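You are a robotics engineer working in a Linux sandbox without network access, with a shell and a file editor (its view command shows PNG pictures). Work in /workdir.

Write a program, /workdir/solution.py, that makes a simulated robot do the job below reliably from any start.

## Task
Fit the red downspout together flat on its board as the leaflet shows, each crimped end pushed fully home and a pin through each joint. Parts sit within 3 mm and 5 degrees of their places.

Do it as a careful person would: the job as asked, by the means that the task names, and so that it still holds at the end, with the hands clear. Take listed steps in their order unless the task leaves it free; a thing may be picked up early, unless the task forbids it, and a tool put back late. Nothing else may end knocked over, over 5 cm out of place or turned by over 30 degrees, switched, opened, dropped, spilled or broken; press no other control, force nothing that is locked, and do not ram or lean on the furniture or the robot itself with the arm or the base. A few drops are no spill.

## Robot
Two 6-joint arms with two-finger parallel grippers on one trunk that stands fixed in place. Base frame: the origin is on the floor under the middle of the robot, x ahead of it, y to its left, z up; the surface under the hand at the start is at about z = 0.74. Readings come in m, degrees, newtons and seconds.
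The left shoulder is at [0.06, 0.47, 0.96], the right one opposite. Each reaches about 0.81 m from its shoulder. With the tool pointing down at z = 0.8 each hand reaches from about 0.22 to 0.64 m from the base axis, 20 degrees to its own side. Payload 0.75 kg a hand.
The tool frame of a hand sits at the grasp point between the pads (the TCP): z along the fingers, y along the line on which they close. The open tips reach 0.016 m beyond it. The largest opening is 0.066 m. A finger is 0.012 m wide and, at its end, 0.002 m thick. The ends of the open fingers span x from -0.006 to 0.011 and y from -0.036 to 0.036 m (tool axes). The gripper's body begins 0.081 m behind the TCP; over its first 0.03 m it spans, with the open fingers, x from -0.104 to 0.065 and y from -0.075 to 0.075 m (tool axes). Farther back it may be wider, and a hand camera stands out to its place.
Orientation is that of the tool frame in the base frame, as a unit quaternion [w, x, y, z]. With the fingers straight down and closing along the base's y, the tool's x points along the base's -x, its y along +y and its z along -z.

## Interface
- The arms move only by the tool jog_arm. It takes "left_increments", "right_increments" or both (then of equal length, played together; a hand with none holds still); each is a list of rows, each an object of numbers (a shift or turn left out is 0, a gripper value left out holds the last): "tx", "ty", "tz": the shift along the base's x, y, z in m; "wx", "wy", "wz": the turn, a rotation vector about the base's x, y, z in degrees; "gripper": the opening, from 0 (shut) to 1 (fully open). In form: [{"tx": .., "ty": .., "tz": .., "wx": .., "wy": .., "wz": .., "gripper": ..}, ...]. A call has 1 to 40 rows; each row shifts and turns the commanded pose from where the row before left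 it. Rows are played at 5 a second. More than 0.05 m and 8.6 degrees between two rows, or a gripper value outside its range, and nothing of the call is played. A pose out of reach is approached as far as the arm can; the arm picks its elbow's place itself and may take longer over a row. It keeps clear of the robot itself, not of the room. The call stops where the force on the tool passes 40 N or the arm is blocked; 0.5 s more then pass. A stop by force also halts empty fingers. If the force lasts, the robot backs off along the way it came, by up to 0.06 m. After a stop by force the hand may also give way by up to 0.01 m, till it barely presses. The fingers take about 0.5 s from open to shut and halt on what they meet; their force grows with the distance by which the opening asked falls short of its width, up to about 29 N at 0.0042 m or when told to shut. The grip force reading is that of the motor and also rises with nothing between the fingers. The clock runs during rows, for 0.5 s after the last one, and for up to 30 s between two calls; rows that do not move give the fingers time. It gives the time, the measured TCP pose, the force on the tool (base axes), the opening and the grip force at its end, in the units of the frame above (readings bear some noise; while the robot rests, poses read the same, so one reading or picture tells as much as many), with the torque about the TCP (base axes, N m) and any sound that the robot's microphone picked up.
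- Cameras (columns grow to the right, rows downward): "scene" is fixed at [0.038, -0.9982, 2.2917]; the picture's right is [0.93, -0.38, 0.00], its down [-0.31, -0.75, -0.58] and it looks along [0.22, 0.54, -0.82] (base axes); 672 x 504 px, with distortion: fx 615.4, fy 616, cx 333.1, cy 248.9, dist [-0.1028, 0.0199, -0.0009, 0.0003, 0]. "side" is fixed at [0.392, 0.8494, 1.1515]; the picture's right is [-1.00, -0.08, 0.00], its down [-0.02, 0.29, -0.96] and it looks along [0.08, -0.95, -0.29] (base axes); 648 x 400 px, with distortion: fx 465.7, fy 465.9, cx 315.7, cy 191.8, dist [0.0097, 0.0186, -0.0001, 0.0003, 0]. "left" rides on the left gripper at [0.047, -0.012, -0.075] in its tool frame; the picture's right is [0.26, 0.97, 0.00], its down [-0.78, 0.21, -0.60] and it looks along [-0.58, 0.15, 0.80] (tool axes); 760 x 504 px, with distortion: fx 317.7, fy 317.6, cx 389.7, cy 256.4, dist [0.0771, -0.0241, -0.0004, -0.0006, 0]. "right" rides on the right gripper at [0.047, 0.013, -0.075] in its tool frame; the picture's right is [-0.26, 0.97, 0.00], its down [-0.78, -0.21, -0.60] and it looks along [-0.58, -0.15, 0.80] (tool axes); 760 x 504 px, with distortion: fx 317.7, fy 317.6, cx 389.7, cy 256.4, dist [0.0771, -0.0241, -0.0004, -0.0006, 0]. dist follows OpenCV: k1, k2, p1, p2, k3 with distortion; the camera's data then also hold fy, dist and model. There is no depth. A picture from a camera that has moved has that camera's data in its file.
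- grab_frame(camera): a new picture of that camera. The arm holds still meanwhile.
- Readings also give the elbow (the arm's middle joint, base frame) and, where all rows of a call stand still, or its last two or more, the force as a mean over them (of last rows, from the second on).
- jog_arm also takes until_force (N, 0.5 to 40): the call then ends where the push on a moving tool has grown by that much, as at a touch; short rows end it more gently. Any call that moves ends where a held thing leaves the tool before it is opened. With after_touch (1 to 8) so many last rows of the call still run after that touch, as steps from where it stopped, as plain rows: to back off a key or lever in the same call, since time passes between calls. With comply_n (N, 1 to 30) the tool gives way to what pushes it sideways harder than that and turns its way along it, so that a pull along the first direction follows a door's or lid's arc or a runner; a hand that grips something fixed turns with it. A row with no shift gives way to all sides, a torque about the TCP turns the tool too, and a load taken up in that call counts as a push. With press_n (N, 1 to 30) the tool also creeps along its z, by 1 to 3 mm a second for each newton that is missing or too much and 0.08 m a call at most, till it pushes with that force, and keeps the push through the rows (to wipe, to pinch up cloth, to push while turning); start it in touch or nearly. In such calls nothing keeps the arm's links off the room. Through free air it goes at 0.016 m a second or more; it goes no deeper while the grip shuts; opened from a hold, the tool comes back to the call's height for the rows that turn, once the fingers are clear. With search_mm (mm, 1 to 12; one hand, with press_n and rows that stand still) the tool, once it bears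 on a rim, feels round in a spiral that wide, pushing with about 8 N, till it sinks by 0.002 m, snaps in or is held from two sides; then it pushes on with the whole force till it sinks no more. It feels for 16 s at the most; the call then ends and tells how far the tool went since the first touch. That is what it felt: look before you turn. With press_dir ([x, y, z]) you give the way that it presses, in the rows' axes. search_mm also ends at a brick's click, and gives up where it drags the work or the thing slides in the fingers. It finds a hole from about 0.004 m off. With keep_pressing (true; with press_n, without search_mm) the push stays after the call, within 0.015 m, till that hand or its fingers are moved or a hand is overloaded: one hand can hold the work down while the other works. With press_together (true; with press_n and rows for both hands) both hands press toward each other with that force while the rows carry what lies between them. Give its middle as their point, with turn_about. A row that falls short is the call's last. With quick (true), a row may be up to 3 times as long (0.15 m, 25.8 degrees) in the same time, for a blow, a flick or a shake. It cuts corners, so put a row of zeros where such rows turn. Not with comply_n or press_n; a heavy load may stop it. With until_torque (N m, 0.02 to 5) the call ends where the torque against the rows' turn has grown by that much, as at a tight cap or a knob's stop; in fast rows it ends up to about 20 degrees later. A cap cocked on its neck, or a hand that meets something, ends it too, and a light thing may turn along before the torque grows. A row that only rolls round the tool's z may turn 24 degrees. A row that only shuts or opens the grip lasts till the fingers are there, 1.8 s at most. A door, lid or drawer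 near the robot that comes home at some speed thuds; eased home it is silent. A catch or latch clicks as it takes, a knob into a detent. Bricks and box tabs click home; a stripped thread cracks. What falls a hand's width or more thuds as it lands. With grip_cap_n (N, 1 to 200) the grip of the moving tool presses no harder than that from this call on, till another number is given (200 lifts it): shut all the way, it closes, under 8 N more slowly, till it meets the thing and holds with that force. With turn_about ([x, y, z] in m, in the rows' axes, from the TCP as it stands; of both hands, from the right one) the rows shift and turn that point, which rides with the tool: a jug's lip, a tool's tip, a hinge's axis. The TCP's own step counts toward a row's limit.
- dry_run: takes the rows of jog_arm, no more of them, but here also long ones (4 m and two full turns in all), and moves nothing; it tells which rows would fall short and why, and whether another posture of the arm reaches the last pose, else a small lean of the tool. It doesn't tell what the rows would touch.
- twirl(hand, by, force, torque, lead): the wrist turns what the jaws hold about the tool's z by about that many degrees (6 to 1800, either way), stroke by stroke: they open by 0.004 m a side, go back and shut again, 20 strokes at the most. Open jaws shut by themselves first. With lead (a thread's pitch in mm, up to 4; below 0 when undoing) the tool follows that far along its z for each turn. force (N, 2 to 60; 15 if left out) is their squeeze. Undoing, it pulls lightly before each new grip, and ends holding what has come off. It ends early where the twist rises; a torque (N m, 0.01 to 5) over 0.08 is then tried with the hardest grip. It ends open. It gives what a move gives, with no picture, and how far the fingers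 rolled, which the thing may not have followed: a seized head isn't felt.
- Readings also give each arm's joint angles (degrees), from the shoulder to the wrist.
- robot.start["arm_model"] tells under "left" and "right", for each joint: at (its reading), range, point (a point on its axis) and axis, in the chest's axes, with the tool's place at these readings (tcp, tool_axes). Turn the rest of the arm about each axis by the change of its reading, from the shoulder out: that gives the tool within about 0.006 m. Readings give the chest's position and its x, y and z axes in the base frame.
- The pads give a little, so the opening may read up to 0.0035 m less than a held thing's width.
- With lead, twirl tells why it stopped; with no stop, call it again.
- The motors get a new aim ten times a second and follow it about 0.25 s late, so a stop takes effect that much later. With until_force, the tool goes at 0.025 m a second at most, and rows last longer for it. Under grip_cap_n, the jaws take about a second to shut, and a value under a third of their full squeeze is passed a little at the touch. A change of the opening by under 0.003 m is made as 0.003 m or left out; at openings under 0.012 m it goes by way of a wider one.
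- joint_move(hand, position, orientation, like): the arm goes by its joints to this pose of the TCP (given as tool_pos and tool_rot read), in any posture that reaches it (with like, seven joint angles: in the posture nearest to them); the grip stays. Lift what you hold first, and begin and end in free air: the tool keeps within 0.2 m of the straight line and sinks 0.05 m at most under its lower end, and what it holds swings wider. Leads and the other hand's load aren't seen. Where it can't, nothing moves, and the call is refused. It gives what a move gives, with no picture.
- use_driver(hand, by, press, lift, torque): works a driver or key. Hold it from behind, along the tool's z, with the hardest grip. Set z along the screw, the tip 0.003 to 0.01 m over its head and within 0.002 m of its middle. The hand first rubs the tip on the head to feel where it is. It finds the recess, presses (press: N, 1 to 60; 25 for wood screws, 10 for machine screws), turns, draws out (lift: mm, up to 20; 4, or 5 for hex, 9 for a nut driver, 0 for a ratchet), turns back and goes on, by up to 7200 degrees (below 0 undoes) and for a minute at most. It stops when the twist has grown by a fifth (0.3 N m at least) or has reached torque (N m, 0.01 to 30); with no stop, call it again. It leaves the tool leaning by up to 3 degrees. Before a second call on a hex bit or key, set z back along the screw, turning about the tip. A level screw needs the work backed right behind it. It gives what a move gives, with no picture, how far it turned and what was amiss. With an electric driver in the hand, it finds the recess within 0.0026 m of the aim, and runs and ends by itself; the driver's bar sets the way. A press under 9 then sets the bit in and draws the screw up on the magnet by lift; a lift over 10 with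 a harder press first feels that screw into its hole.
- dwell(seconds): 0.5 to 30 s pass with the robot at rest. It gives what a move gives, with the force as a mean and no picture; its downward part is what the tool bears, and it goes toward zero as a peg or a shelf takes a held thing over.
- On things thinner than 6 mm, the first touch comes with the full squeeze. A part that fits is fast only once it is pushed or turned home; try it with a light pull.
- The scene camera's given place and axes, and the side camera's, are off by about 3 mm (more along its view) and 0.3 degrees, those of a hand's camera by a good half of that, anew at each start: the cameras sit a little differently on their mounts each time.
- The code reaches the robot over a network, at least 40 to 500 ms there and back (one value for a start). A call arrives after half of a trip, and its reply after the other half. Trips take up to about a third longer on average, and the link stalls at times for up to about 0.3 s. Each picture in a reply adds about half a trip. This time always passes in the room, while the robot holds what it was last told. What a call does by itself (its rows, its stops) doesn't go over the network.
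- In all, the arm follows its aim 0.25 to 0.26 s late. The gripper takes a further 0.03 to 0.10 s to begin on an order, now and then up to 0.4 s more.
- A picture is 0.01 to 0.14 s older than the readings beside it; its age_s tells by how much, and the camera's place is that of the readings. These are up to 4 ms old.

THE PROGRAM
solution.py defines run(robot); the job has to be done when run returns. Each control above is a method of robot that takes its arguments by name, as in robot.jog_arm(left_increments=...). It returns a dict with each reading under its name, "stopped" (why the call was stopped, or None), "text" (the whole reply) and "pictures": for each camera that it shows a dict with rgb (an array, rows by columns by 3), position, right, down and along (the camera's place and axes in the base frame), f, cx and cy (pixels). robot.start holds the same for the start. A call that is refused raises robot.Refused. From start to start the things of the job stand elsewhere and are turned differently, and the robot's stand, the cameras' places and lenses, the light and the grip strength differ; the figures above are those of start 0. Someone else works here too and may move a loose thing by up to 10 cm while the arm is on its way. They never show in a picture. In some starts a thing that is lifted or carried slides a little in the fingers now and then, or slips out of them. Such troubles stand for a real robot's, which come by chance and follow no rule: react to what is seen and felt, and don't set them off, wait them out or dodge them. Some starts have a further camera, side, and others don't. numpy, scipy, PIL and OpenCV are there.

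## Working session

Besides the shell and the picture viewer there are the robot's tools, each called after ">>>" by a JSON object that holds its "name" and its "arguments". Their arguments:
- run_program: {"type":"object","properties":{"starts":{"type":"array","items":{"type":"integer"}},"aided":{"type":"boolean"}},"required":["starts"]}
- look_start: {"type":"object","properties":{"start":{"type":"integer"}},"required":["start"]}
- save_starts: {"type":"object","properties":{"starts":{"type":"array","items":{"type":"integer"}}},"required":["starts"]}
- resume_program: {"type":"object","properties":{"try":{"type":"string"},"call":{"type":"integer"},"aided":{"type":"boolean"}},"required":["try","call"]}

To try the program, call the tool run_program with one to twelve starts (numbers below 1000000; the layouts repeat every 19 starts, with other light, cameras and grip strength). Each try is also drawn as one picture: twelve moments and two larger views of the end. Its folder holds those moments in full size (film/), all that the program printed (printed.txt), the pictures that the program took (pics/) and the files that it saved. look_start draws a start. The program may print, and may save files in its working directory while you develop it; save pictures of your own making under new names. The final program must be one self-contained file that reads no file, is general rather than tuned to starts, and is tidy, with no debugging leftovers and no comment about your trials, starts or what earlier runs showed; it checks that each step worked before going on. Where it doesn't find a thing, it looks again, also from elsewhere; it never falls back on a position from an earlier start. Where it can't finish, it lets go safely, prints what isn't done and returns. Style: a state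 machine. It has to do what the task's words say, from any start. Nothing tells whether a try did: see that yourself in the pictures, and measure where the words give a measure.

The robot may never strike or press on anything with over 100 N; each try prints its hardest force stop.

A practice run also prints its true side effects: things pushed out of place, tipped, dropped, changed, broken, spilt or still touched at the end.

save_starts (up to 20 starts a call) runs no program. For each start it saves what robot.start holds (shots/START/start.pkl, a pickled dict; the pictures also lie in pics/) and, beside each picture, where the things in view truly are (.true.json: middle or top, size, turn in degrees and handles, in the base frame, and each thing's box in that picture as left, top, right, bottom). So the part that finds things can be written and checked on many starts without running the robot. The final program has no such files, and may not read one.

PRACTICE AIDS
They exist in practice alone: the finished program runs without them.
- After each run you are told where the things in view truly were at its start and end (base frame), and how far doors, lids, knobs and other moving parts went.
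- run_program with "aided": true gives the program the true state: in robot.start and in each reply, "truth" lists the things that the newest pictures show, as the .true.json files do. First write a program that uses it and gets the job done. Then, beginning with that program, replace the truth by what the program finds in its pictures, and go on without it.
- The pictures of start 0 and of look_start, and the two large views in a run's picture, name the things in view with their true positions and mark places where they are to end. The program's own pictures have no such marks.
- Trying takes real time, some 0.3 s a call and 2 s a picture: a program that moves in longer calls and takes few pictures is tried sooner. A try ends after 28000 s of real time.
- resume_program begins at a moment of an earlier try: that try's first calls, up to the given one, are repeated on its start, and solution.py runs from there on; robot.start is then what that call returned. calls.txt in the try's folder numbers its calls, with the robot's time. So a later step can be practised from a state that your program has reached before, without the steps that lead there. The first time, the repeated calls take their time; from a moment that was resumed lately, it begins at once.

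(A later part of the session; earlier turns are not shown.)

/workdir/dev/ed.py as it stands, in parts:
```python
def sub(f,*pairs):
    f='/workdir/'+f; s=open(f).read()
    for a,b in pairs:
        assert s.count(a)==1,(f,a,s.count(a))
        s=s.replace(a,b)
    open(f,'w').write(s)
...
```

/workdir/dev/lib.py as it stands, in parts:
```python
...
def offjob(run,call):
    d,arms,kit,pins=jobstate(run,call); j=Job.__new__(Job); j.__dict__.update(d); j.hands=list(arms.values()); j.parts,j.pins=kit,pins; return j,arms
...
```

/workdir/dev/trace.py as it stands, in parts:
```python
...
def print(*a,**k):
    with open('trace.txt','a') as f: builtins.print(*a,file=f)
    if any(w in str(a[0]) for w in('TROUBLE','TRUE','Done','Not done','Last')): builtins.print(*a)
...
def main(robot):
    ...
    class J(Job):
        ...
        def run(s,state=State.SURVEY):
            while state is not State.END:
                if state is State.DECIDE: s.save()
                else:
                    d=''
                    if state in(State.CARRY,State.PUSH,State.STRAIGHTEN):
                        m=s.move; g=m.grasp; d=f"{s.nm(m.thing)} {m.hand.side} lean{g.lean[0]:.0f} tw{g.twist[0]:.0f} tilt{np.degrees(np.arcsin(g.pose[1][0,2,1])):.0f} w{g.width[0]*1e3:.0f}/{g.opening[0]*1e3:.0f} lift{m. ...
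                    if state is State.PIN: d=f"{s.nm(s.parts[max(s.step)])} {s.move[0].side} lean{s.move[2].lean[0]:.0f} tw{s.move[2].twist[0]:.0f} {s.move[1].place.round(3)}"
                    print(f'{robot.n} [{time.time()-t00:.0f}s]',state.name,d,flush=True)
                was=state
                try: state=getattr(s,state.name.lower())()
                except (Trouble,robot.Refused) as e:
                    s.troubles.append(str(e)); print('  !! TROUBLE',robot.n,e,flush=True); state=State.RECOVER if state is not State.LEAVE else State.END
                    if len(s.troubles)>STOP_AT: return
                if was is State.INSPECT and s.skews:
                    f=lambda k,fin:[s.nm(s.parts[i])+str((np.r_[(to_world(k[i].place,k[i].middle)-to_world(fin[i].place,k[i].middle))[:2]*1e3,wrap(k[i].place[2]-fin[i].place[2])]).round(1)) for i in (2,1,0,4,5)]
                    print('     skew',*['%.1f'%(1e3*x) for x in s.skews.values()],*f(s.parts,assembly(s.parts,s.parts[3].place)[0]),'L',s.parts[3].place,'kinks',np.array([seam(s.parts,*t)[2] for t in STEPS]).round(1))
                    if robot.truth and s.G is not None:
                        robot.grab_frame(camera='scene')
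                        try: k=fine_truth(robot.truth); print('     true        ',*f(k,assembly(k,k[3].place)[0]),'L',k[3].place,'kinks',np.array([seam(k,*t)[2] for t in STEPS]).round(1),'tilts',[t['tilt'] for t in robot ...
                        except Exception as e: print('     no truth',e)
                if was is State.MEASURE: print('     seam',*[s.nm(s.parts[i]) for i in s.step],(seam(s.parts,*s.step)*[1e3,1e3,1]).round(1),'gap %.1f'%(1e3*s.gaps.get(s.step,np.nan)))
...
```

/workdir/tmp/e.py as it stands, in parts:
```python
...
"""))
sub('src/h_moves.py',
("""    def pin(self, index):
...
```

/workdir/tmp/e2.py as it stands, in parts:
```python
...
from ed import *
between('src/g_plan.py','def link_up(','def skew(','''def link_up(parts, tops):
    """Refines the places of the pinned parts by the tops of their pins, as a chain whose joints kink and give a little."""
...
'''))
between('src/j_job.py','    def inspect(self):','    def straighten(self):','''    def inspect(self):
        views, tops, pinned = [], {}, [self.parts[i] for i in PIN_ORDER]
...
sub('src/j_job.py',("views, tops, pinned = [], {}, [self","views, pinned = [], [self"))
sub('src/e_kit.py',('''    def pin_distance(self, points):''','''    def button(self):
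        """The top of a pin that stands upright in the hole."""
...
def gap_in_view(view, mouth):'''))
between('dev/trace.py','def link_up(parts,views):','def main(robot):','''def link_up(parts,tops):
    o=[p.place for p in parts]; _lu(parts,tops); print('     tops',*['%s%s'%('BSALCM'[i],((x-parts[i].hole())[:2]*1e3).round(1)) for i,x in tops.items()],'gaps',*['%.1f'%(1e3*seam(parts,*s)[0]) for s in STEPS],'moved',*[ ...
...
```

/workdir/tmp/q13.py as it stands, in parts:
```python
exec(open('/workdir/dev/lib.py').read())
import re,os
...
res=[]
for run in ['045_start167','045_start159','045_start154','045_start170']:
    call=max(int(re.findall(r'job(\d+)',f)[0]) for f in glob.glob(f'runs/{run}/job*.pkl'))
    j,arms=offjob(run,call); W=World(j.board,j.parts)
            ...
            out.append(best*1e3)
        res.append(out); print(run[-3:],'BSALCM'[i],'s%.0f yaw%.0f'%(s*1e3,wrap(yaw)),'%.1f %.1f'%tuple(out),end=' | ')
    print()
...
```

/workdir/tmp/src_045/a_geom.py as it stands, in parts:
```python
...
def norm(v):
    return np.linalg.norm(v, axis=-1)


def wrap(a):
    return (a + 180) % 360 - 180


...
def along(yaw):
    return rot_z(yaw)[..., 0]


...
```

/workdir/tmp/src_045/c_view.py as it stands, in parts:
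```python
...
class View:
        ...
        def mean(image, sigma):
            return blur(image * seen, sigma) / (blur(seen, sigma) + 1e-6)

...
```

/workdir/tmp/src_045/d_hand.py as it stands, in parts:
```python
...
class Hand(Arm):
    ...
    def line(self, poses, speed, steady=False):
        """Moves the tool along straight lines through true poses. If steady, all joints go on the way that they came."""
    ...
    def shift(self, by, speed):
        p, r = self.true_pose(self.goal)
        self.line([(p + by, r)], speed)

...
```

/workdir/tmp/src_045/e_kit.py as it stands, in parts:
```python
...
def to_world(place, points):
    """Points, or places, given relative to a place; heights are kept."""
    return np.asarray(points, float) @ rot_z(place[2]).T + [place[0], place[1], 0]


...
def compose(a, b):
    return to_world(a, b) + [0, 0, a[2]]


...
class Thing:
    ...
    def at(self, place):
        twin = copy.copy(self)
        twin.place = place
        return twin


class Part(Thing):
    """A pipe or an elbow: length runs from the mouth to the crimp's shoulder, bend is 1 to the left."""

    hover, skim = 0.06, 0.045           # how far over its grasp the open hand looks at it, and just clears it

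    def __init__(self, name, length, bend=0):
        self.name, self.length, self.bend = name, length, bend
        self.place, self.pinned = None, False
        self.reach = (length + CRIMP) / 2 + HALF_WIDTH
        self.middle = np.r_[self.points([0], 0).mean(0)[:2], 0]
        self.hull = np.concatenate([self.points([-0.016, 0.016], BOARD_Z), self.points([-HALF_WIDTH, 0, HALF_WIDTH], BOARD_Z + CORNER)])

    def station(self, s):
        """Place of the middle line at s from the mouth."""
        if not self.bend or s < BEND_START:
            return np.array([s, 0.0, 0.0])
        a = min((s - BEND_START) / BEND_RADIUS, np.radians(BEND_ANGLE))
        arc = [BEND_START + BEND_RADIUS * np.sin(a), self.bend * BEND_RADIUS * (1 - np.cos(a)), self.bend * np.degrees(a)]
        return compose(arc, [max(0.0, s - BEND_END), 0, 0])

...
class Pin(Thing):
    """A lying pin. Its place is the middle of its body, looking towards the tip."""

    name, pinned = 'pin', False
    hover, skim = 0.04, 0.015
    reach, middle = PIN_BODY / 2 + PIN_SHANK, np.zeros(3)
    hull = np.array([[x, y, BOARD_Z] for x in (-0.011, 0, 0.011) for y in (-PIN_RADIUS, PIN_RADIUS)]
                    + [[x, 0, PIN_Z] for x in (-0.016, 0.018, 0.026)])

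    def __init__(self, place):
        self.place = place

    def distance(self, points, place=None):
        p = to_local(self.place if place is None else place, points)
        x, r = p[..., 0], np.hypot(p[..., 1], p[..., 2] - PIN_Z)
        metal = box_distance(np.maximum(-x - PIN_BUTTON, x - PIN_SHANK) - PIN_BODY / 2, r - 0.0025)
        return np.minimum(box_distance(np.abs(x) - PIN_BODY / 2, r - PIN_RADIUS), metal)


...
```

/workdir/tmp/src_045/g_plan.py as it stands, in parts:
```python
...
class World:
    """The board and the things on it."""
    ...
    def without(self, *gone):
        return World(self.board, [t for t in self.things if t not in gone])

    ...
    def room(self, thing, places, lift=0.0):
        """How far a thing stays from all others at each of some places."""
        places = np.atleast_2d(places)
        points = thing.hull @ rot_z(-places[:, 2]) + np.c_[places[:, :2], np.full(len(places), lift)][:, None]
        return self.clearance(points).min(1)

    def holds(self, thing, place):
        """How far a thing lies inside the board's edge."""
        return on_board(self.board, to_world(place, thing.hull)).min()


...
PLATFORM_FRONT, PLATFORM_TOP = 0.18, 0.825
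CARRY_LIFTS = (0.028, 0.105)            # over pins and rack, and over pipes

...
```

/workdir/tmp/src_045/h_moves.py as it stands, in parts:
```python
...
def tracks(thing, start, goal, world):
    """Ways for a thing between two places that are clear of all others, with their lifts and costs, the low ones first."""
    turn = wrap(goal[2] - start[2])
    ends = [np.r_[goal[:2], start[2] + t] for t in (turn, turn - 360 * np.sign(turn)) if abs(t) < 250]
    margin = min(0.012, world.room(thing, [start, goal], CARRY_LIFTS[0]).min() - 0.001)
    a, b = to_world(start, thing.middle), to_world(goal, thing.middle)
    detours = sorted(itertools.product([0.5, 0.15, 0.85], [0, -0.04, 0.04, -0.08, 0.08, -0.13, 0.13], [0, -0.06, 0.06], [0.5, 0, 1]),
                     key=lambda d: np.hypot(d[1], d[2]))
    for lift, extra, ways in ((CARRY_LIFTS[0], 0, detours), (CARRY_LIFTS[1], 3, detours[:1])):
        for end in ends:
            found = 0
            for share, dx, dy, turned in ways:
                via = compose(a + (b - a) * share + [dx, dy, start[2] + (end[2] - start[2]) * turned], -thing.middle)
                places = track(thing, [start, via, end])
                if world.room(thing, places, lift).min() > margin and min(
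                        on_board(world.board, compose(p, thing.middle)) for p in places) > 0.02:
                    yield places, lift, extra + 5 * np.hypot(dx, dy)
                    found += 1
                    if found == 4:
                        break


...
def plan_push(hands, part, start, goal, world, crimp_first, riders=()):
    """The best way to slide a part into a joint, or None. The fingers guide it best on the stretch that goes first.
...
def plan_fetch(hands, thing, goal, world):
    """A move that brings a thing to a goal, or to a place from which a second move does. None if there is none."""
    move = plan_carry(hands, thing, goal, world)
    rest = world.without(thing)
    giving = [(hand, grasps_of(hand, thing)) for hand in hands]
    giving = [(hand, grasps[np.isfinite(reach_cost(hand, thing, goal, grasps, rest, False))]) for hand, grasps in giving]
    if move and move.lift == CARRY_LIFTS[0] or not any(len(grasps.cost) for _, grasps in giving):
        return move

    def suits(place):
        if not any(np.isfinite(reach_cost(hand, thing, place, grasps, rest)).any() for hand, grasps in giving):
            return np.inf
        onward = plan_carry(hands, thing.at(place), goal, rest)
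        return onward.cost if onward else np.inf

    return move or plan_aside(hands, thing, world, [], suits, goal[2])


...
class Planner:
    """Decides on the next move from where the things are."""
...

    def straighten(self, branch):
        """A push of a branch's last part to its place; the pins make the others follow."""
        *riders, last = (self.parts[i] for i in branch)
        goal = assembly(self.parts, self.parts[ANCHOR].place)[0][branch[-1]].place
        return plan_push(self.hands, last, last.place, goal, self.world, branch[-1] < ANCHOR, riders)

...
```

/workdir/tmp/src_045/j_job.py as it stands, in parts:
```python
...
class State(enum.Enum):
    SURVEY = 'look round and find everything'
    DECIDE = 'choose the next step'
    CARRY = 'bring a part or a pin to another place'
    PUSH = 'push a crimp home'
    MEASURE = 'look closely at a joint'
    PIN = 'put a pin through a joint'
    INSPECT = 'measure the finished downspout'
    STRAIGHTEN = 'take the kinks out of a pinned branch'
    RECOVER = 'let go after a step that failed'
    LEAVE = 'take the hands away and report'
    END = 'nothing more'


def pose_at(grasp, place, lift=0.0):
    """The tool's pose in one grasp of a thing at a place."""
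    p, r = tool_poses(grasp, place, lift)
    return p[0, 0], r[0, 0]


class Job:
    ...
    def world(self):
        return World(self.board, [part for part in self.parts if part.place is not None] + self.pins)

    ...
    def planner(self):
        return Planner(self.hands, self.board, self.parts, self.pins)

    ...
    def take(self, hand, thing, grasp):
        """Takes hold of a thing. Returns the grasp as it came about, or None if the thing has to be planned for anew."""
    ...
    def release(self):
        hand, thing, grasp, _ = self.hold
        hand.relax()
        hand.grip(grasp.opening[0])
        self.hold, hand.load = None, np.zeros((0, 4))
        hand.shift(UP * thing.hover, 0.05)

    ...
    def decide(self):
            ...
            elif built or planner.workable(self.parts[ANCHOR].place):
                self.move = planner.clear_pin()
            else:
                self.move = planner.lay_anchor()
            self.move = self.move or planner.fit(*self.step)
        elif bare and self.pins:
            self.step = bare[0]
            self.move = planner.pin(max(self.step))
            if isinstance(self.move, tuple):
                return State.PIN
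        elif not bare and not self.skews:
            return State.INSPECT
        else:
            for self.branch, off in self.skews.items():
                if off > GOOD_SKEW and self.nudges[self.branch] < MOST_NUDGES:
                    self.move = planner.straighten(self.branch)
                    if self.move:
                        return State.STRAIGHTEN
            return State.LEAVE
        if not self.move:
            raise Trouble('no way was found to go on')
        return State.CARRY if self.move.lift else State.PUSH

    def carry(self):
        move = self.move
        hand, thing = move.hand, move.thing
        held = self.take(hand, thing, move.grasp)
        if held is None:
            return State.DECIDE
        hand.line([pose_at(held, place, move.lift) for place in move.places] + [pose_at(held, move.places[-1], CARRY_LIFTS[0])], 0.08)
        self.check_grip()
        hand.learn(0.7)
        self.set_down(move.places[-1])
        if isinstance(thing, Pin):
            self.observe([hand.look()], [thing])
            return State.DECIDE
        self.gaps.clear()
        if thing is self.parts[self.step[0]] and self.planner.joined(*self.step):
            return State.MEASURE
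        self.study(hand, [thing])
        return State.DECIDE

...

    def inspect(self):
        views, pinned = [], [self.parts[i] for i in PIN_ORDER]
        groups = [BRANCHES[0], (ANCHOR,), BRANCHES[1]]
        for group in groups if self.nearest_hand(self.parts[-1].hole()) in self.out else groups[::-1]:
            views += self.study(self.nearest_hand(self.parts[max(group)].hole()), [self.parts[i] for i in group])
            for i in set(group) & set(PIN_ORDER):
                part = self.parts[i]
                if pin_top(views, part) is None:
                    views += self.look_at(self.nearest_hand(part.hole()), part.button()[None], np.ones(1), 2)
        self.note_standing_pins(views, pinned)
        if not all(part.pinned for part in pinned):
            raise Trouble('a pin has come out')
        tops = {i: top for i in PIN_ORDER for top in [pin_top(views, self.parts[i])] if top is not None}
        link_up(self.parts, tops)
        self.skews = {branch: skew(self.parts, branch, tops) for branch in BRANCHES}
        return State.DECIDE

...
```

```bash
cd /workdir; grep -n "CARRY_LIFTS" src/*.py dev/*.py | cut -c1-150; cat > tmp/e3.py <<'E'
import sys; sys.path.insert(0,'dev')
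from ed import *
sub('src/g_plan.py',('CARRY_LIFTS = (0.028, 0.105)            # over pins and rack, and over pipes','LOW, RAISED, HIGH = 0.028, 0.054, 0.105     # lifts for carrying: the usual one, over pins for what may sag, and over pipes'))
sub('src/h_moves.py',
('world.room(thing, [start, goal], CARRY_LIFTS[0]).min()','world.room(thing, [start, goal], LOW).min()'),
('''    for lift, extra, ways in ((CARRY_LIFTS[0], 0, detours), (CARRY_LIFTS[1], 3, detours[:1])):
''','''    for lift, lowest, extra, ways in ((LOW, LOW - thing.sag, 0, detours), (RAISED, LOW, 0.7, detours), (HIGH, HIGH, 3, detours[:1])):
'''),
('if world.room(thing, places, lift).min() > margin and min(','if world.room(thing, places, lowest).min() > margin and min('),
('move.lift == CARRY_LIFTS[0] or','move.lift < HIGH or'))
sub('src/e_kit.py',
('''    hover, skim = 0.06, 0.045           # how far over its grasp the open hand looks at it, and just clears it
''','''    hover, skim = 0.06, 0.045           # how far over its grasp the open hand looks at it, and just clears it
    sag = 0.026                         # how far it may come to hang down if it slides in the fingers
'''),
('    hover, skim = 0.04, 0.015\n','    hover, skim, sag = 0.04, 0.015, 0.0\n'))
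sub('src/j_job.py',('pose_at(held, move.places[-1], CARRY_LIFTS[0])','pose_at(held, move.places[-1], LOW)'),
('''    INSPECT = ''','''    SHIFT = 'slide the whole downspout a little, so that its pinning can go on'
    INSPECT = '''),
('''            if isinstance(self.move, tuple):
                return State.PIN
''','''            if isinstance(self.move, tuple):
                return State.PIN
            if not self.move:
                self.move = planner.shift(max(self.step))
                if self.move:
                    return State.SHIFT
'''),
('''    def inspect(self):''','''    def shift(self):
        hand, part, grasp = self.move.hand, self.move.thing, self.move.grasp
        if self.take(hand, part, grasp) is None:
            return State.DECIDE
        self.troubles.append('a pin or a hole is out of reach')
        hand.line([pose_at(grasp.pose, self.move.places[-1])], 0.01)
        self.release()
        return State.SURVEY

    def inspect(self):'''))
sub('src/h_moves.py',('''    def straighten(self, branch):''','''    def shift(self, index):
        """A push of the whole downspout to a place nearby where a part's hole can be pinned, along a line near its middle."""
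        rest, middles = self.world.without(*self.parts), np.array([to_world(p.place, p.middle) for p in self.parts])
        for far, way in itertools.product((0.016, 0.03), along(np.array([0, 45, -45, 90, -90, 135, -135, 180]))):
            moved = [part.at(part.place + far * way) for part in self.parts]
            if all(rest.room(p, p.place) > 0.005 and rest.holds(p, p.place) > 0 for p in moved) and Planner(
                    self.hands, rest.board, moved, self.pins).pin(index):
                for i in np.argsort(norm(np.cross(middles - middles.mean(0), way))):
                    move = plan_push(self.hands, self.parts[i], self.parts[i].place, moved[i].place, self.world, True, self.parts)
                    if move:
                        return move
        return None

    def straighten(self, branch):'''))
sub('dev/trace.py',('if state in(State.CARRY,State.PUSH,State.STRAIGHTEN):','if state in(State.CARRY,State.PUSH,State.STRAIGHTEN,State.SHIFT):'))
E
python tmp/e3.py; cat > tmp/q14.py <<'E'
exec(open('/workdir/dev/lib.py').read())
import re,os
rng=np.random.default_rng(1)
j,arms=offjob('045_start167',786)
t=time.time(); m=j.planner.shift(5); print(time.time()-t, m and ('BSALCM'[j.parts.index(m.thing)],m.hand.side,m.places,m.cost))
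for run in ['045_start167','045_start159','045_start154','045_start170']:
    call=max(int(re.findall(r'job(\d+)',f)[0]) for f in glob.glob(f'runs/{run}/job*.pkl'))
    j,arms=offjob(run,call); W=World(j.board,j.parts); j.parts[5].pinned=False
    for t in range(5):
        i=rng.integers(1,6); p=j.parts[i]; s=rng.uniform(0,p.length); yaw=rng.choice([0,180])+rng.normal()*12
        for off in np.arange(.07,.02,-.0005):
            pin=Pin(compose(compose(p.place,p.station(s)),[0,-off,yaw]))
            if W.room(pin,pin.place)[0]<.001: break
        j.pins=[pin]; t0=time.time(); m=j.planner.pin(5); s0=bool(m)
        if not m: m=j.planner.shift(5)
        print(run[-3:],'BSALCM'[i],'s%.0f yaw%.0f'%(s*1e3,wrap(yaw)),'direct' if s0 else m and ('BSALCM'[j.parts.index(m.thing)],m.hand.side,((m.places[1]-m.places[0])*1e3).round(),m.cost.round(1)),'%.0fs'%(time.time()-t0),flush=True)
E
timeout 560 python tmp/q14.py
```

```text
src/g_plan.py:108:CARRY_LIFTS = (0.028, 0.105)            # over pins and rack, and over pipes
src/h_moves.py:31:    margin = min(0.012, world.room(thing, [start, goal], CARRY_LIFTS[0]).min() - 0.001)
src/h_moves.py:35:    for lift, extra, ways in ((CARRY_LIFTS[0], 0, detours), (CARRY_LIFTS[1], 3, detours[:1])):
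src/h_moves.py:126:    if move and move.lift == CARRY_LIFTS[0] or not any(len(grasps.cost) for _, grasps in giving):
src/j_job.py:424:        hand.line([pose_at(held, place, move.lift) for place in move.places] + [pose_at(held, move.places[-1], CARRY_LIFTS[0])], 0.08
0.30684733390808105 ('S', 'left', array([[  0.5021,   0.0668, 343.4452],
       [  0.5021,   0.0828, 343.4452]]), np.float64(1.4823700771901112))
167 L s162 yaw-176 None 1s
167 M s34 yaw-175 ('S', 'left', array([  0., -16.,   0.]), np.float64(1.6)) 1s
167 A s56 yaw-176 None 0s
167 S s53 yaw7 ('S', 'left', array([ 0., 16.,  0.]), np.float64(1.5)) 1s
167 M s87 yaw-6 ('S', 'left', array([  0., -16.,   0.]), np.float64(1.6)) 1s
159 S s9 yaw-4 ('S', 'left', array([ 0., 16.,  0.]), np.float64(1.1)) 1s
159 M s29 yaw0 ('S', 'left', array([  0., -16.,   0.]), np.float64(1.1)) 1s
159 S s34 yaw12 ('S', 'left', array([ 0., 16.,  0.]), np.float64(1.1)) 1s
159 C s99 yaw178 None 1s
159 M s18 yaw3 ('S', 'left', array([  0., -16.,   0.]), np.float64(1.1)) 1s
154 A s85 yaw-5 None 1s
154 A s126 yaw-172 None 1s
154 C s63 yaw-178 None 0s
154 L s145 yaw172 None 0s
154 M s92 yaw-1 ('S', 'left', array([  0., -16.,   0.]), np.float64(1.0)) 1s
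170 C s103 yaw174 ('L', 'right', array([ 11., -11.,   0.]), np.float64(1.4)) 1s
170 L s116 yaw-176 ('A', 'left', array([11., 11.,  0.]), np.float64(6.4)) 1s
170 M s88 yaw-6 ('L', 'right', array([ 11., -11.,   0.]), np.float64(1.4)) 1s
170 L s145 yaw11 ('A', 'left', array([11., 11.,  0.]), np.float64(6.4)) 1s
170 M s52 yaw176 ('L', 'right', array([ 11., -11.,   0.]), np.float64(1.4)) 1s
```

```bash
cd /workdir; ls; ls src dev; wc -l src/*.py; cat dev/mk.sh
```

```text
__pycache__
dev
pics
runs
shots
solution.py
src
start0
tmp
dev:
__pycache__
base.py
devkit.py
e1.py
e2.py
ed.py
fin.py
fitarm.py
fr2.py
fric.py
fv.py
gaps.py
grain.py
hp.py
hy.py
jl.py
jq.py
kin.py
kinks.py
lay.py
lg.py
lib.py
map.pkl
map0.pkl
meas.py
mk.sh
mont.py
odds.py
pd.py
pinkit.py
plot.py
pm.py
pt.py
pt2.py
pt3.py
pushes.py
sh.sh
sim.py
sl.py
st.py
st2.py
t1.py
t2.py
t3.py
t4.py
t5.py
t6.py
tp.py
trace.py
vis.py
x1.py
x2.py
x3.py
x4.py
x5.py
x6.py
x7.py
x8.py
x9.py
x_calib.py
x_servo.py
y1.py
y2.py
y3.py
y4.py

src:
a_geom.py
b_arm.py
c_view.py
d_hand.py
e_kit.py
f_find.py
g_plan.py
h_moves.py
i_route.py
j_job.py
    83 src/a_geom.py
    73 src/b_arm.py
   199 src/c_view.py
   146 src/d_hand.py
   133 src/e_kit.py
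   320 src/f_find.py
   236 src/g_plan.py
   319 src/h_moves.py
    71 src/i_route.py
   591 src/j_job.py
  2171 total
#!/bin/bash
# usage: mk.sh [python lines appended]
cd /workdir; cat src/[a-y]_*.py dev/devkit.py dev/trace.py > solution.py; for l in "$@"; do echo "$l" >> solution.py; done; python -m py_compile solution.py
```

```bash
cd /workdir; cat src/a_geom.py src/b_arm.py src/c_view.py
```

```text
"""Fits the red downspout together on its board and pins its joints.

Lengths are in metres and angles in degrees. A pose is a pair (position, rotation matrix).
"""
import collections
import copy
import enum
import itertools

import cv2
import numpy as np
from scipy.optimize import least_squares
from scipy.spatial.transform import Rotation

# ---------------------------------------------------------------- geometry

UP = np.array([0.0, 0.0, 1.0])
DOWN = np.diag([-1.0, 1.0, -1.0])


def rot(axis, angles):
    """Rotation matrices about one of the three axes."""
    i, j = (axis + 1) % 3, (axis + 2) % 3
    c, s = np.cos(np.radians(angles)), np.sin(np.radians(angles))
    m = np.zeros(np.shape(angles) + (3, 3))
    m[..., axis, axis], m[..., i, i], m[..., j, j], m[..., j, i], m[..., i, j] = 1, c, c, s, -s
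    return m


def rot_y(angles):
    return rot(1, angles)


def rot_z(angles):
    return rot(2, angles)


def apply(matrices, vectors):
    return (matrices @ np.asarray(vectors, float)[..., None])[..., 0]


def to_matrix(turn):
    return Rotation.from_rotvec(np.array(turn, float), degrees=True).as_matrix()


def to_turn(matrix):
    return Rotation.from_matrix(matrix).as_rotvec(degrees=True)


def norm(v):
    return np.linalg.norm(v, axis=-1)


def wrap(a):
    return (a + 180) % 360 - 180


def heading(v):
    return np.degrees(np.arctan2(v[..., 1], v[..., 0]))


def along(yaw):
    return rot_z(yaw)[..., 0]


def attitude(yaw, lean=0.0, roll=0.0):
    """Fingers down, then leaning out towards yaw, then rolled about themselves."""
    return rot_z(yaw) @ rot_y(-lean) @ DOWN @ rot_z(roll)


def blend(a, b, t):
    return a[0] + (b[0] - a[0]) * t, to_matrix(to_turn(b[1] @ a[1].T) * t) @ a[1]


def between(a, b, count):
    return a[..., None, :] + (b - a)[..., None, :] * np.linspace(0, 1, count)[:, None]


def combinations(*values):
    """All combinations of some lists of numbers, as one array for each list."""
    return np.array(list(itertools.product(*values)), float).T


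# ---------------------------------------------------------------- the arms

SIDES = {'left': 1, 'right': -1}
UPPER_ARM = np.array([0.0595, 0.0, 0.3])
FOREARM = 0.3
WRIST_TO_TCP = 0.1998
FULL_OPENING = 0.066
JOINT_LOW = np.array([-150, -60, 27, -140, 11, -168])
JOINT_HIGH = np.array([150, 68, 165, 140, 122, 168])
CAMERA_PLACE = np.array([0.04715, -0.01248, -0.07538])     # on the left hand, in tool axes
CAMERA_AXES = np.array([[0.2557, 0.9668, 0.0], [-0.7757, 0.2052, -0.5968], [-0.577, 0.1526, 0.8024]]).T
# Spread of the errors of an arm: joint zeros, base shift, base tilt, camera shift, camera turn.
ERROR_SPREAD = np.array([2.0] * 6 + [0.004, 0.004, 0.01] + [0.25] * 2 + [0.002] * 3 + [0.2] * 3)


class Arm:
    """Kinematics of one arm. 'Read' poses are the robot's own, 'true' ones are corrected."""

    def __init__(self, side):
        self.side, self.sign = side, SIDES[side]
        self.shoulder = np.array([0.06, 0.47 * self.sign, 0.96])
        mirror = np.diag([1.0, self.sign, 1.0])
        axes = mirror @ CAMERA_AXES @ np.diag([self.sign, 1.0, 1.0])
        self.mount = mirror @ CAMERA_PLACE, Rotation.from_matrix(axes).as_matrix()
        self.errors = np.zeros(len(ERROR_SPREAD))
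        self.width = FULL_OPENING
        self.load = np.zeros((0, 4))              # spheres round what it holds, in tool axes
        self.shunned = []                         # joint angles at which a grasp has failed
        self.tint = 0.19, 0.31, np.log(160)       # how its camera shows the board: redness, yellowness, light

    def read_pose(self, q):
        r = rot_z(q[..., 0]) @ rot_y(q[..., 1])
        p = self.shoulder + r @ UPPER_ARM
        r = r @ rot_y(q[..., 2])
        p = p + r[..., 2] * FOREARM
        r = r @ rot_z(q[..., 3]) @ rot_y(q[..., 4]) @ rot_z(q[..., 5])
        return p + r[..., 2] * WRIST_TO_TCP, r

    def read_joints(self, pose):
        """Joint angles for a read pose; they are NaN out of reach."""
        w = pose[0] - pose[1][..., 2] * WRIST_TO_TCP - self.shoulder
        d, upper = norm(w), norm(UPPER_ARM)
        d = np.where((d > 0.15) & (d < upper + FOREARM - 1e-5), d, np.nan)
        crank = np.degrees(np.arctan2(UPPER_ARM[0], UPPER_ARM[2]))
        q0 = heading(w)
        q1 = np.degrees(np.arccos(w[..., 2] / d) - np.arccos((upper**2 + d * d - FOREARM**2) / (2 * upper * d))) - crank
        q2 = 180 - np.degrees(np.arccos((upper**2 + FOREARM**2 - d * d) / (2 * upper * FOREARM))) + crank
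        m = rot_y(-q1 - q2) @ rot_z(-q0) @ pose[1]
        q4 = np.degrees(np.arccos(np.clip(m[..., 2, 2], -1, 1)))
        return np.stack([q0, q1, q2, heading(m[..., 2]), q4, heading(m[..., 2, :] * [-1, 1, 0])], -1)

    def true_pose(self, q, errors=None):
        e = self.errors if errors is None else errors
        p, r = self.read_pose(q + e[:6])
        tilt = to_matrix([e[9], e[10], 0])
        return self.shoulder + e[6:9] + (p - self.shoulder) @ tilt.T, tilt @ r

    def joints(self, pose):
        """Joint readings at which the tool truly has this pose."""
        e = self.errors
        tilt = to_matrix([e[9], e[10], 0])
        return self.read_joints((self.shoulder + (pose[0] - self.shoulder - e[6:9]) @ tilt, tilt.T @ pose[1])) - e[:6]

    def leeway(self, q):
        """How far the joints stay from their limits; below zero they do not get there."""
        return np.nan_to_num(np.minimum(q - JOINT_LOW, JOINT_HIGH - q).min(-1), nan=-99.0)

    def camera_pose(self, q, errors=None):
        e = self.errors if errors is None else errors
        p, r = self.true_pose(q, e)
        return p + r @ (self.mount[0] + e[11:14]), r @ to_matrix(e[14:17]) @ self.mount[1]


# ---------------------------------------------------------------- pictures and calibration

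BOARD_Z = 0.752                       # heights are counted so that the board's top lies here
AREA = np.array([[0.2, -0.64], [0.76, 0.64]])


def grid(area, step, z):
    x, y = np.meshgrid(np.arange(area[0][0], area[1][0], step), np.arange(area[0][1], area[1][1], step), indexing='ij')
    return np.stack([x, y, np.full_like(x, z)], -1)


def blur(image, sigma):
    return cv2.GaussianBlur(image, (0, 0), sigma)


def erode(mask, size):
    return cv2.erode(mask.astype(np.uint8), np.ones((size, size), np.uint8), borderValue=0) > 0


def dilate(mask, size):
    return cv2.dilate(mask.astype(np.uint8), np.ones((size, size), np.uint8)) > 0


class View:
    """A picture from a hand's camera, with the camera's true pose."""

    def __init__(self, arm, picture):
        self.arm, self.rgb = arm, picture['rgb']
        self.lens = np.array([[picture['f'], 0, picture['cx']], [0, picture.get('fy', picture['f']), picture['cy']], [0, 0, 1]])
        self.dist = np.array(picture.get('dist', np.zeros(5)), float)
        axes = Rotation.from_matrix(np.array([picture[k] for k in ('right', 'down', 'along')]).T).as_matrix()
        r = axes @ arm.mount[1].T
        self.q = arm.read_joints((picture['position'] - r @ arm.mount[0], r))
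        self.place, self.axes = arm.camera_pose(self.q)
        smooth = np.log(blur(self.rgb.astype(np.float32), 1.0) + 2)
        redness, yellowness, bright = smooth[..., 0] - smooth[..., 1], smooth[..., 1] - smooth[..., 2], smooth[..., 1] > np.log(45)
        tan = (redness > 0.03) & (redness < np.minimum(0.42, yellowness + 0.05)) & (yellowness > 0.18) & bright
        if tan.sum() > 8000:
            arm.tint = np.median(redness[tan]), np.median(yellowness[tan]), np.median(smooth[tan, 0])
        redness, yellowness, light = redness - arm.tint[0], yellowness - arm.tint[1], smooth[..., 0] - arm.tint[2]
        self.yellowness = yellowness.astype(np.float16)
        self.orange = (redness > 0.16) & (yellowness > 0.11) & (light > -1.3)
        light[self.fingers()] = -np.inf         # they mirror the colours round them
        self.wood = (redness > -0.15) & (redness < np.minimum(0.2, yellowness + 0.14)) & (yellowness > -0.12) & bright & (light > -np.inf)
        self.red = (redness - yellowness > 0.35) & (redness > 0.1) & (light > -1.6)
        self.open = ~self.red & (light > -0.6)
        self.glare = self.open & (blur(self.red.astype(np.float32), 4) > 0.3) & ~self.wood
        self.lit = ~dilate(erode(self.red, 9), 9) & (light > -1.2)                  # thin red is a reflection
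        self.ground = self.wood | self.open & (redness < -0.1) & ~erode(dilate(self.red, 15), 15)       # thin grey is a glint
        self.edge = None

    def project(self, points):
        """Pixels of points; those behind or far beside the camera land outside the picture."""
        c = (points - self.place) @ self.axes
        depth = np.maximum(c[..., 2], 1e-4)
        x, y = c[..., 0] / depth, c[..., 1] / depth
        r2 = np.minimum(x * x + y * y, 2.6)
        k1, k2, p1, p2, k3 = self.dist
        f = 1 + r2 * (k1 + r2 * (k2 + r2 * k3))
        u = x * f + 2 * p1 * x * y + p2 * (r2 + 2 * x * x)
        v = y * f + 2 * p2 * x * y + p1 * (r2 + 2 * y * y)
        return np.stack([self.lens[0, 0] * u + self.lens[0, 2], self.lens[1, 1] * v + self.lens[1, 2]], -1)

    def fingers(self):
        """The pixels that the hand's own fingers may cover."""
        mask, (p, r) = np.zeros(self.rgb.shape[:2], np.uint8), self.arm.true_pose(self.q)
        depth, across, outer = combinations(np.linspace(0, 1, 6), [-1, 1], [0, 1])
        finger = np.c_[0.0025 + across * (0.008 + 0.017 * depth), self.arm.width / 2 - 0.0005 + outer * (0.004 + 0.026 * depth),
                       0.017 - 0.076 * depth]
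        for side in (-1, 1):
            cv2.fillConvexPoly(mask, cv2.convexHull(self.project(p + finger * [1, side, 1] @ r.T).astype(np.int32)), 1)
        return mask > 0

    def sample(self, image, points, outside=0.0):
        uv = np.clip(self.project(points), -1e4, 1e4).astype(np.float32)
        flat = uv.reshape(-1, uv.shape[-2], 2)
        out = cv2.remap(np.asarray(image, np.float32), flat, None, cv2.INTER_LINEAR, borderValue=(outside,) * 4)
        return out.reshape(uv.shape[:-1] + image.shape[2:])

    def outline(self):
        """Rays along which red meets the board or the table: origins, runs for a unit of height, and a pixel's angle."""
        if self.edge is None:
            _, patches, sizes, _ = cv2.connectedComponentsWithStats(self.ground.astype(np.uint8))
            ground = self.ground & (sizes[patches, cv2.CC_STAT_AREA] > 3000)        # small patches show through a pipe, or are glints
            red = blur(self.red.astype(np.float32), 1.5)
            v, u = np.nonzero(self.red & ~erode(self.red, 3))
            out = -np.stack([g[v, u] for g in np.gradient(red)[::-1]], 1)
            steep = np.linalg.norm(out, axis=1)
            out, uv = out / (steep[:, None] + 1e-9), np.c_[u, v].astype(float)

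            def beside(image, by):
                return cv2.remap(np.asarray(image, np.float32), (uv + out * by).astype(np.float32)[None, :32000], None, cv2.INTER_LINEAR)[0]

            keep = np.flatnonzero((steep[:32000] > 0.15) & (beside(ground, 3) > 0.5) & (beside(ground, 5) > 0.5)) if len(uv) else []
            rays = cv2.undistortPoints(np.r_[[[0, 0]], (uv + 1.14 * out)[keep]][:, None], self.lens, self.dist)[1:, 0]
            rays = np.c_[rays, np.ones(len(rays))] @ self.axes.T
            rays = rays[rays[:, 2] < -0.3 * np.linalg.norm(rays, axis=1)]
            self.edge = self.place + 0 * rays, rays / rays[:, 2:], np.full(len(rays), 1 / self.lens[0, 0])
        return self.edge

    def grain(self):
        """Marks in the board's wood grain: places, descriptions, rays and how sharply each is fixed."""
        step, area, wood = 0.001, AREA, erode(self.wood, 5)
        for spacing in (8 * step, step):
            points = grid(area, spacing, BOARD_Z)
            footprint = ((points - self.place)**2).sum(-1) / (self.place[2] - BOARD_Z) / self.lens[0, 0]
            seen = (self.sample(wood, points) > 0.99) & (footprint < 0.003)
            if not seen.any():
                return None
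            area = points[seen][:, :2].min(0) - 0.016, points[seen][:, :2].max(0) + 0.016
        seen = seen.astype(np.float32)
        shade = self.sample(np.log(self.rgb.astype(np.float32).sum(2) + 3), points)

        def mean(image, sigma):
            return blur(image * seen, sigma) / (blur(seen, sigma) + 1e-6)

        band = mean(shade, 1) - mean(shade, 6)
        band = np.clip(band / np.sqrt(mean(band * band, 14) + 0.004**2), -2.5, 2.5) * seen
        image = (128 + 50 * band).astype(np.uint8)
        sift = cv2.SIFT_create(contrastThreshold=0.03, edgeThreshold=30)
        found = {k.pt: k for k in sift.detect(image, erode(seen, 9).astype(np.uint8)) if k.size < 20}
        marks = [cv2.KeyPoint(*k.pt, k.size, 0, k.response, k.octave) for k in found.values()]
        if len(marks) < 20:
            return None
        marks, looks = sift.compute(image, marks)
        cell = np.array([k.pt[::-1] for k in marks])
        places = np.c_[points[0, 0, :2] + (cell - 0.25) * step, np.full(len(cell), BOARD_Z)]
        gx, gy = np.gradient(blur(band, 1))
        i, j = cell.round().astype(int).T
        tensor = np.stack([blur(g, 3)[i, j] for g in (gx * gx, gx * gy, gx * gy, gy * gy)], -1).reshape(-1, 2, 2)
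        tensor = tensor / np.trace(tensor, axis1=1, axis2=2)[:, None, None] + 0.04 * np.eye(2)
        spread = np.array([0.0002 + 0.00004 * k.size for k in marks]) + 0.1 * footprint[i, j]
        return places, looks, (places - self.place) @ self.axes, tensor / spread[:, None, None]**2


def match_grain(views, reach):
    """Pairs of marks that show the same spot of the board: views, rays and weight of each."""
    grains = [(i, g) for i, g in enumerate(v.grain() for v in views) if g is not None]
    pairs = []
    for n, (i, a) in enumerate(grains):
        for j, b in grains[:n]:
            cost = (a[1]**2).sum(1)[:, None] + (b[1]**2).sum(1) - 2 * a[1] @ b[1].T
            gap = np.hypot(a[0][:, None, 0] - b[0][:, 0], a[0][:, None, 1] - b[0][:, 1])
            cost[gap > max(reach, 0.04)] = 1e9
            rows, best = np.arange(len(cost)), cost.argmin(1)
            two = np.partition(cost, 1, axis=1)
            good = (two[:, 0] < 0.6 * two[:, 1]) & (two[:, 0] < 9e4) & (cost.argmin(0)[best] == rows) & (gap[rows, best] < reach)
            if good.sum() >= 12:
                pairs.append((i, j, a[2][good], b[2][best[good]], (a[3][good] + b[3][best[good]]) / 4))
    return pairs


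def board_hits(view, rays):
    """Where rays meet the board, and how that changes with a shift and turn of the camera."""
    r = rays @ view.axes.T
    d = r * ((BOARD_Z - view.place[2]) / r[:, 2])[:, None]
    g = np.zeros((len(r), 2, 3))
    g[:, 0, 0] = g[:, 1, 1] = 1
    g[:, :, 2] = -r[:, :2] / r[:, 2:]
    return (view.place + d)[:, :2], np.concatenate([g, np.radians(np.cross(d[:, None], g))], 2)


def adjust(arms, views, pairs, scales):
    """Fits the arms' errors so that all views agree on the grain. Returns each view's agreeing marks."""
    size, count = len(ERROR_SPREAD), len(views)
    spread = np.r_[np.tile(ERROR_SPREAD, len(arms)), np.tile([0.0002] * 3 + [0.03] * 3, count)]
    x = np.r_[np.concatenate([a.errors for a in arms]), np.zeros(6 * count)]
    for scale in scales:
        chain = np.zeros((6 * count, len(x)))
        for i, view in enumerate(views):
            first, own = size * arms.index(view.arm), size * len(arms) + 6 * i
            p, r = view.arm.camera_pose(view.q)
            for k, nudge in enumerate(np.diag(ERROR_SPREAD * 0.01)):
                p2, r2 = view.arm.camera_pose(view.q, view.arm.errors + nudge)
                chain[6 * i:6 * i + 6, first + k] = np.r_[p2 - p, to_turn(r2 @ r.T)] / nudge[k]
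            chain[6 * i:6 * i + 6, own:own + 6] = np.eye(6)
            view.place, view.axes = p + x[own:own + 3], to_matrix(x[own + 3:own + 6]) @ r
        normal, pull, agree = np.zeros((6 * count, 6 * count)), np.zeros(6 * count), np.zeros((count, count))
        for i, j, rays_i, rays_j, weight in pairs:
            (a, da), (b, db) = board_hits(views[i], rays_i), board_hits(views[j], rays_j)
            miss = np.einsum('ni,nij,nj->n', a - b, weight, a - b)
            slope = np.concatenate([da, -db], 2)
            weighed = weight @ slope / ((1 + miss / scale**2)**2 * scale**2)[:, None, None]
            at = np.r_[6 * i:6 * i + 6, 6 * j:6 * j + 6]
            normal[np.ix_(at, at)] += np.einsum('nia,nib->ab', weighed, slope)
            pull[at] += np.einsum('nia,ni->a', weighed, b - a)
            agree[i, j] = agree[j, i] = (miss < 4).sum()
        information = chain.T @ normal @ chain + np.diag(spread**-2)
        x += np.linalg.solve(information, chain.T @ pull - x / spread**2)
        for k, arm in enumerate(arms):
            arm.errors = x[size * k:size * k + size].copy()
    return agree


def calibrate(arms, views):
    adjust(arms, views, match_grain(views, 0.12), np.geomspace(100, 2, 30))
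    return adjust(arms, views, match_grain(views, 0.004), [4, 3] + [2] * 6)
```

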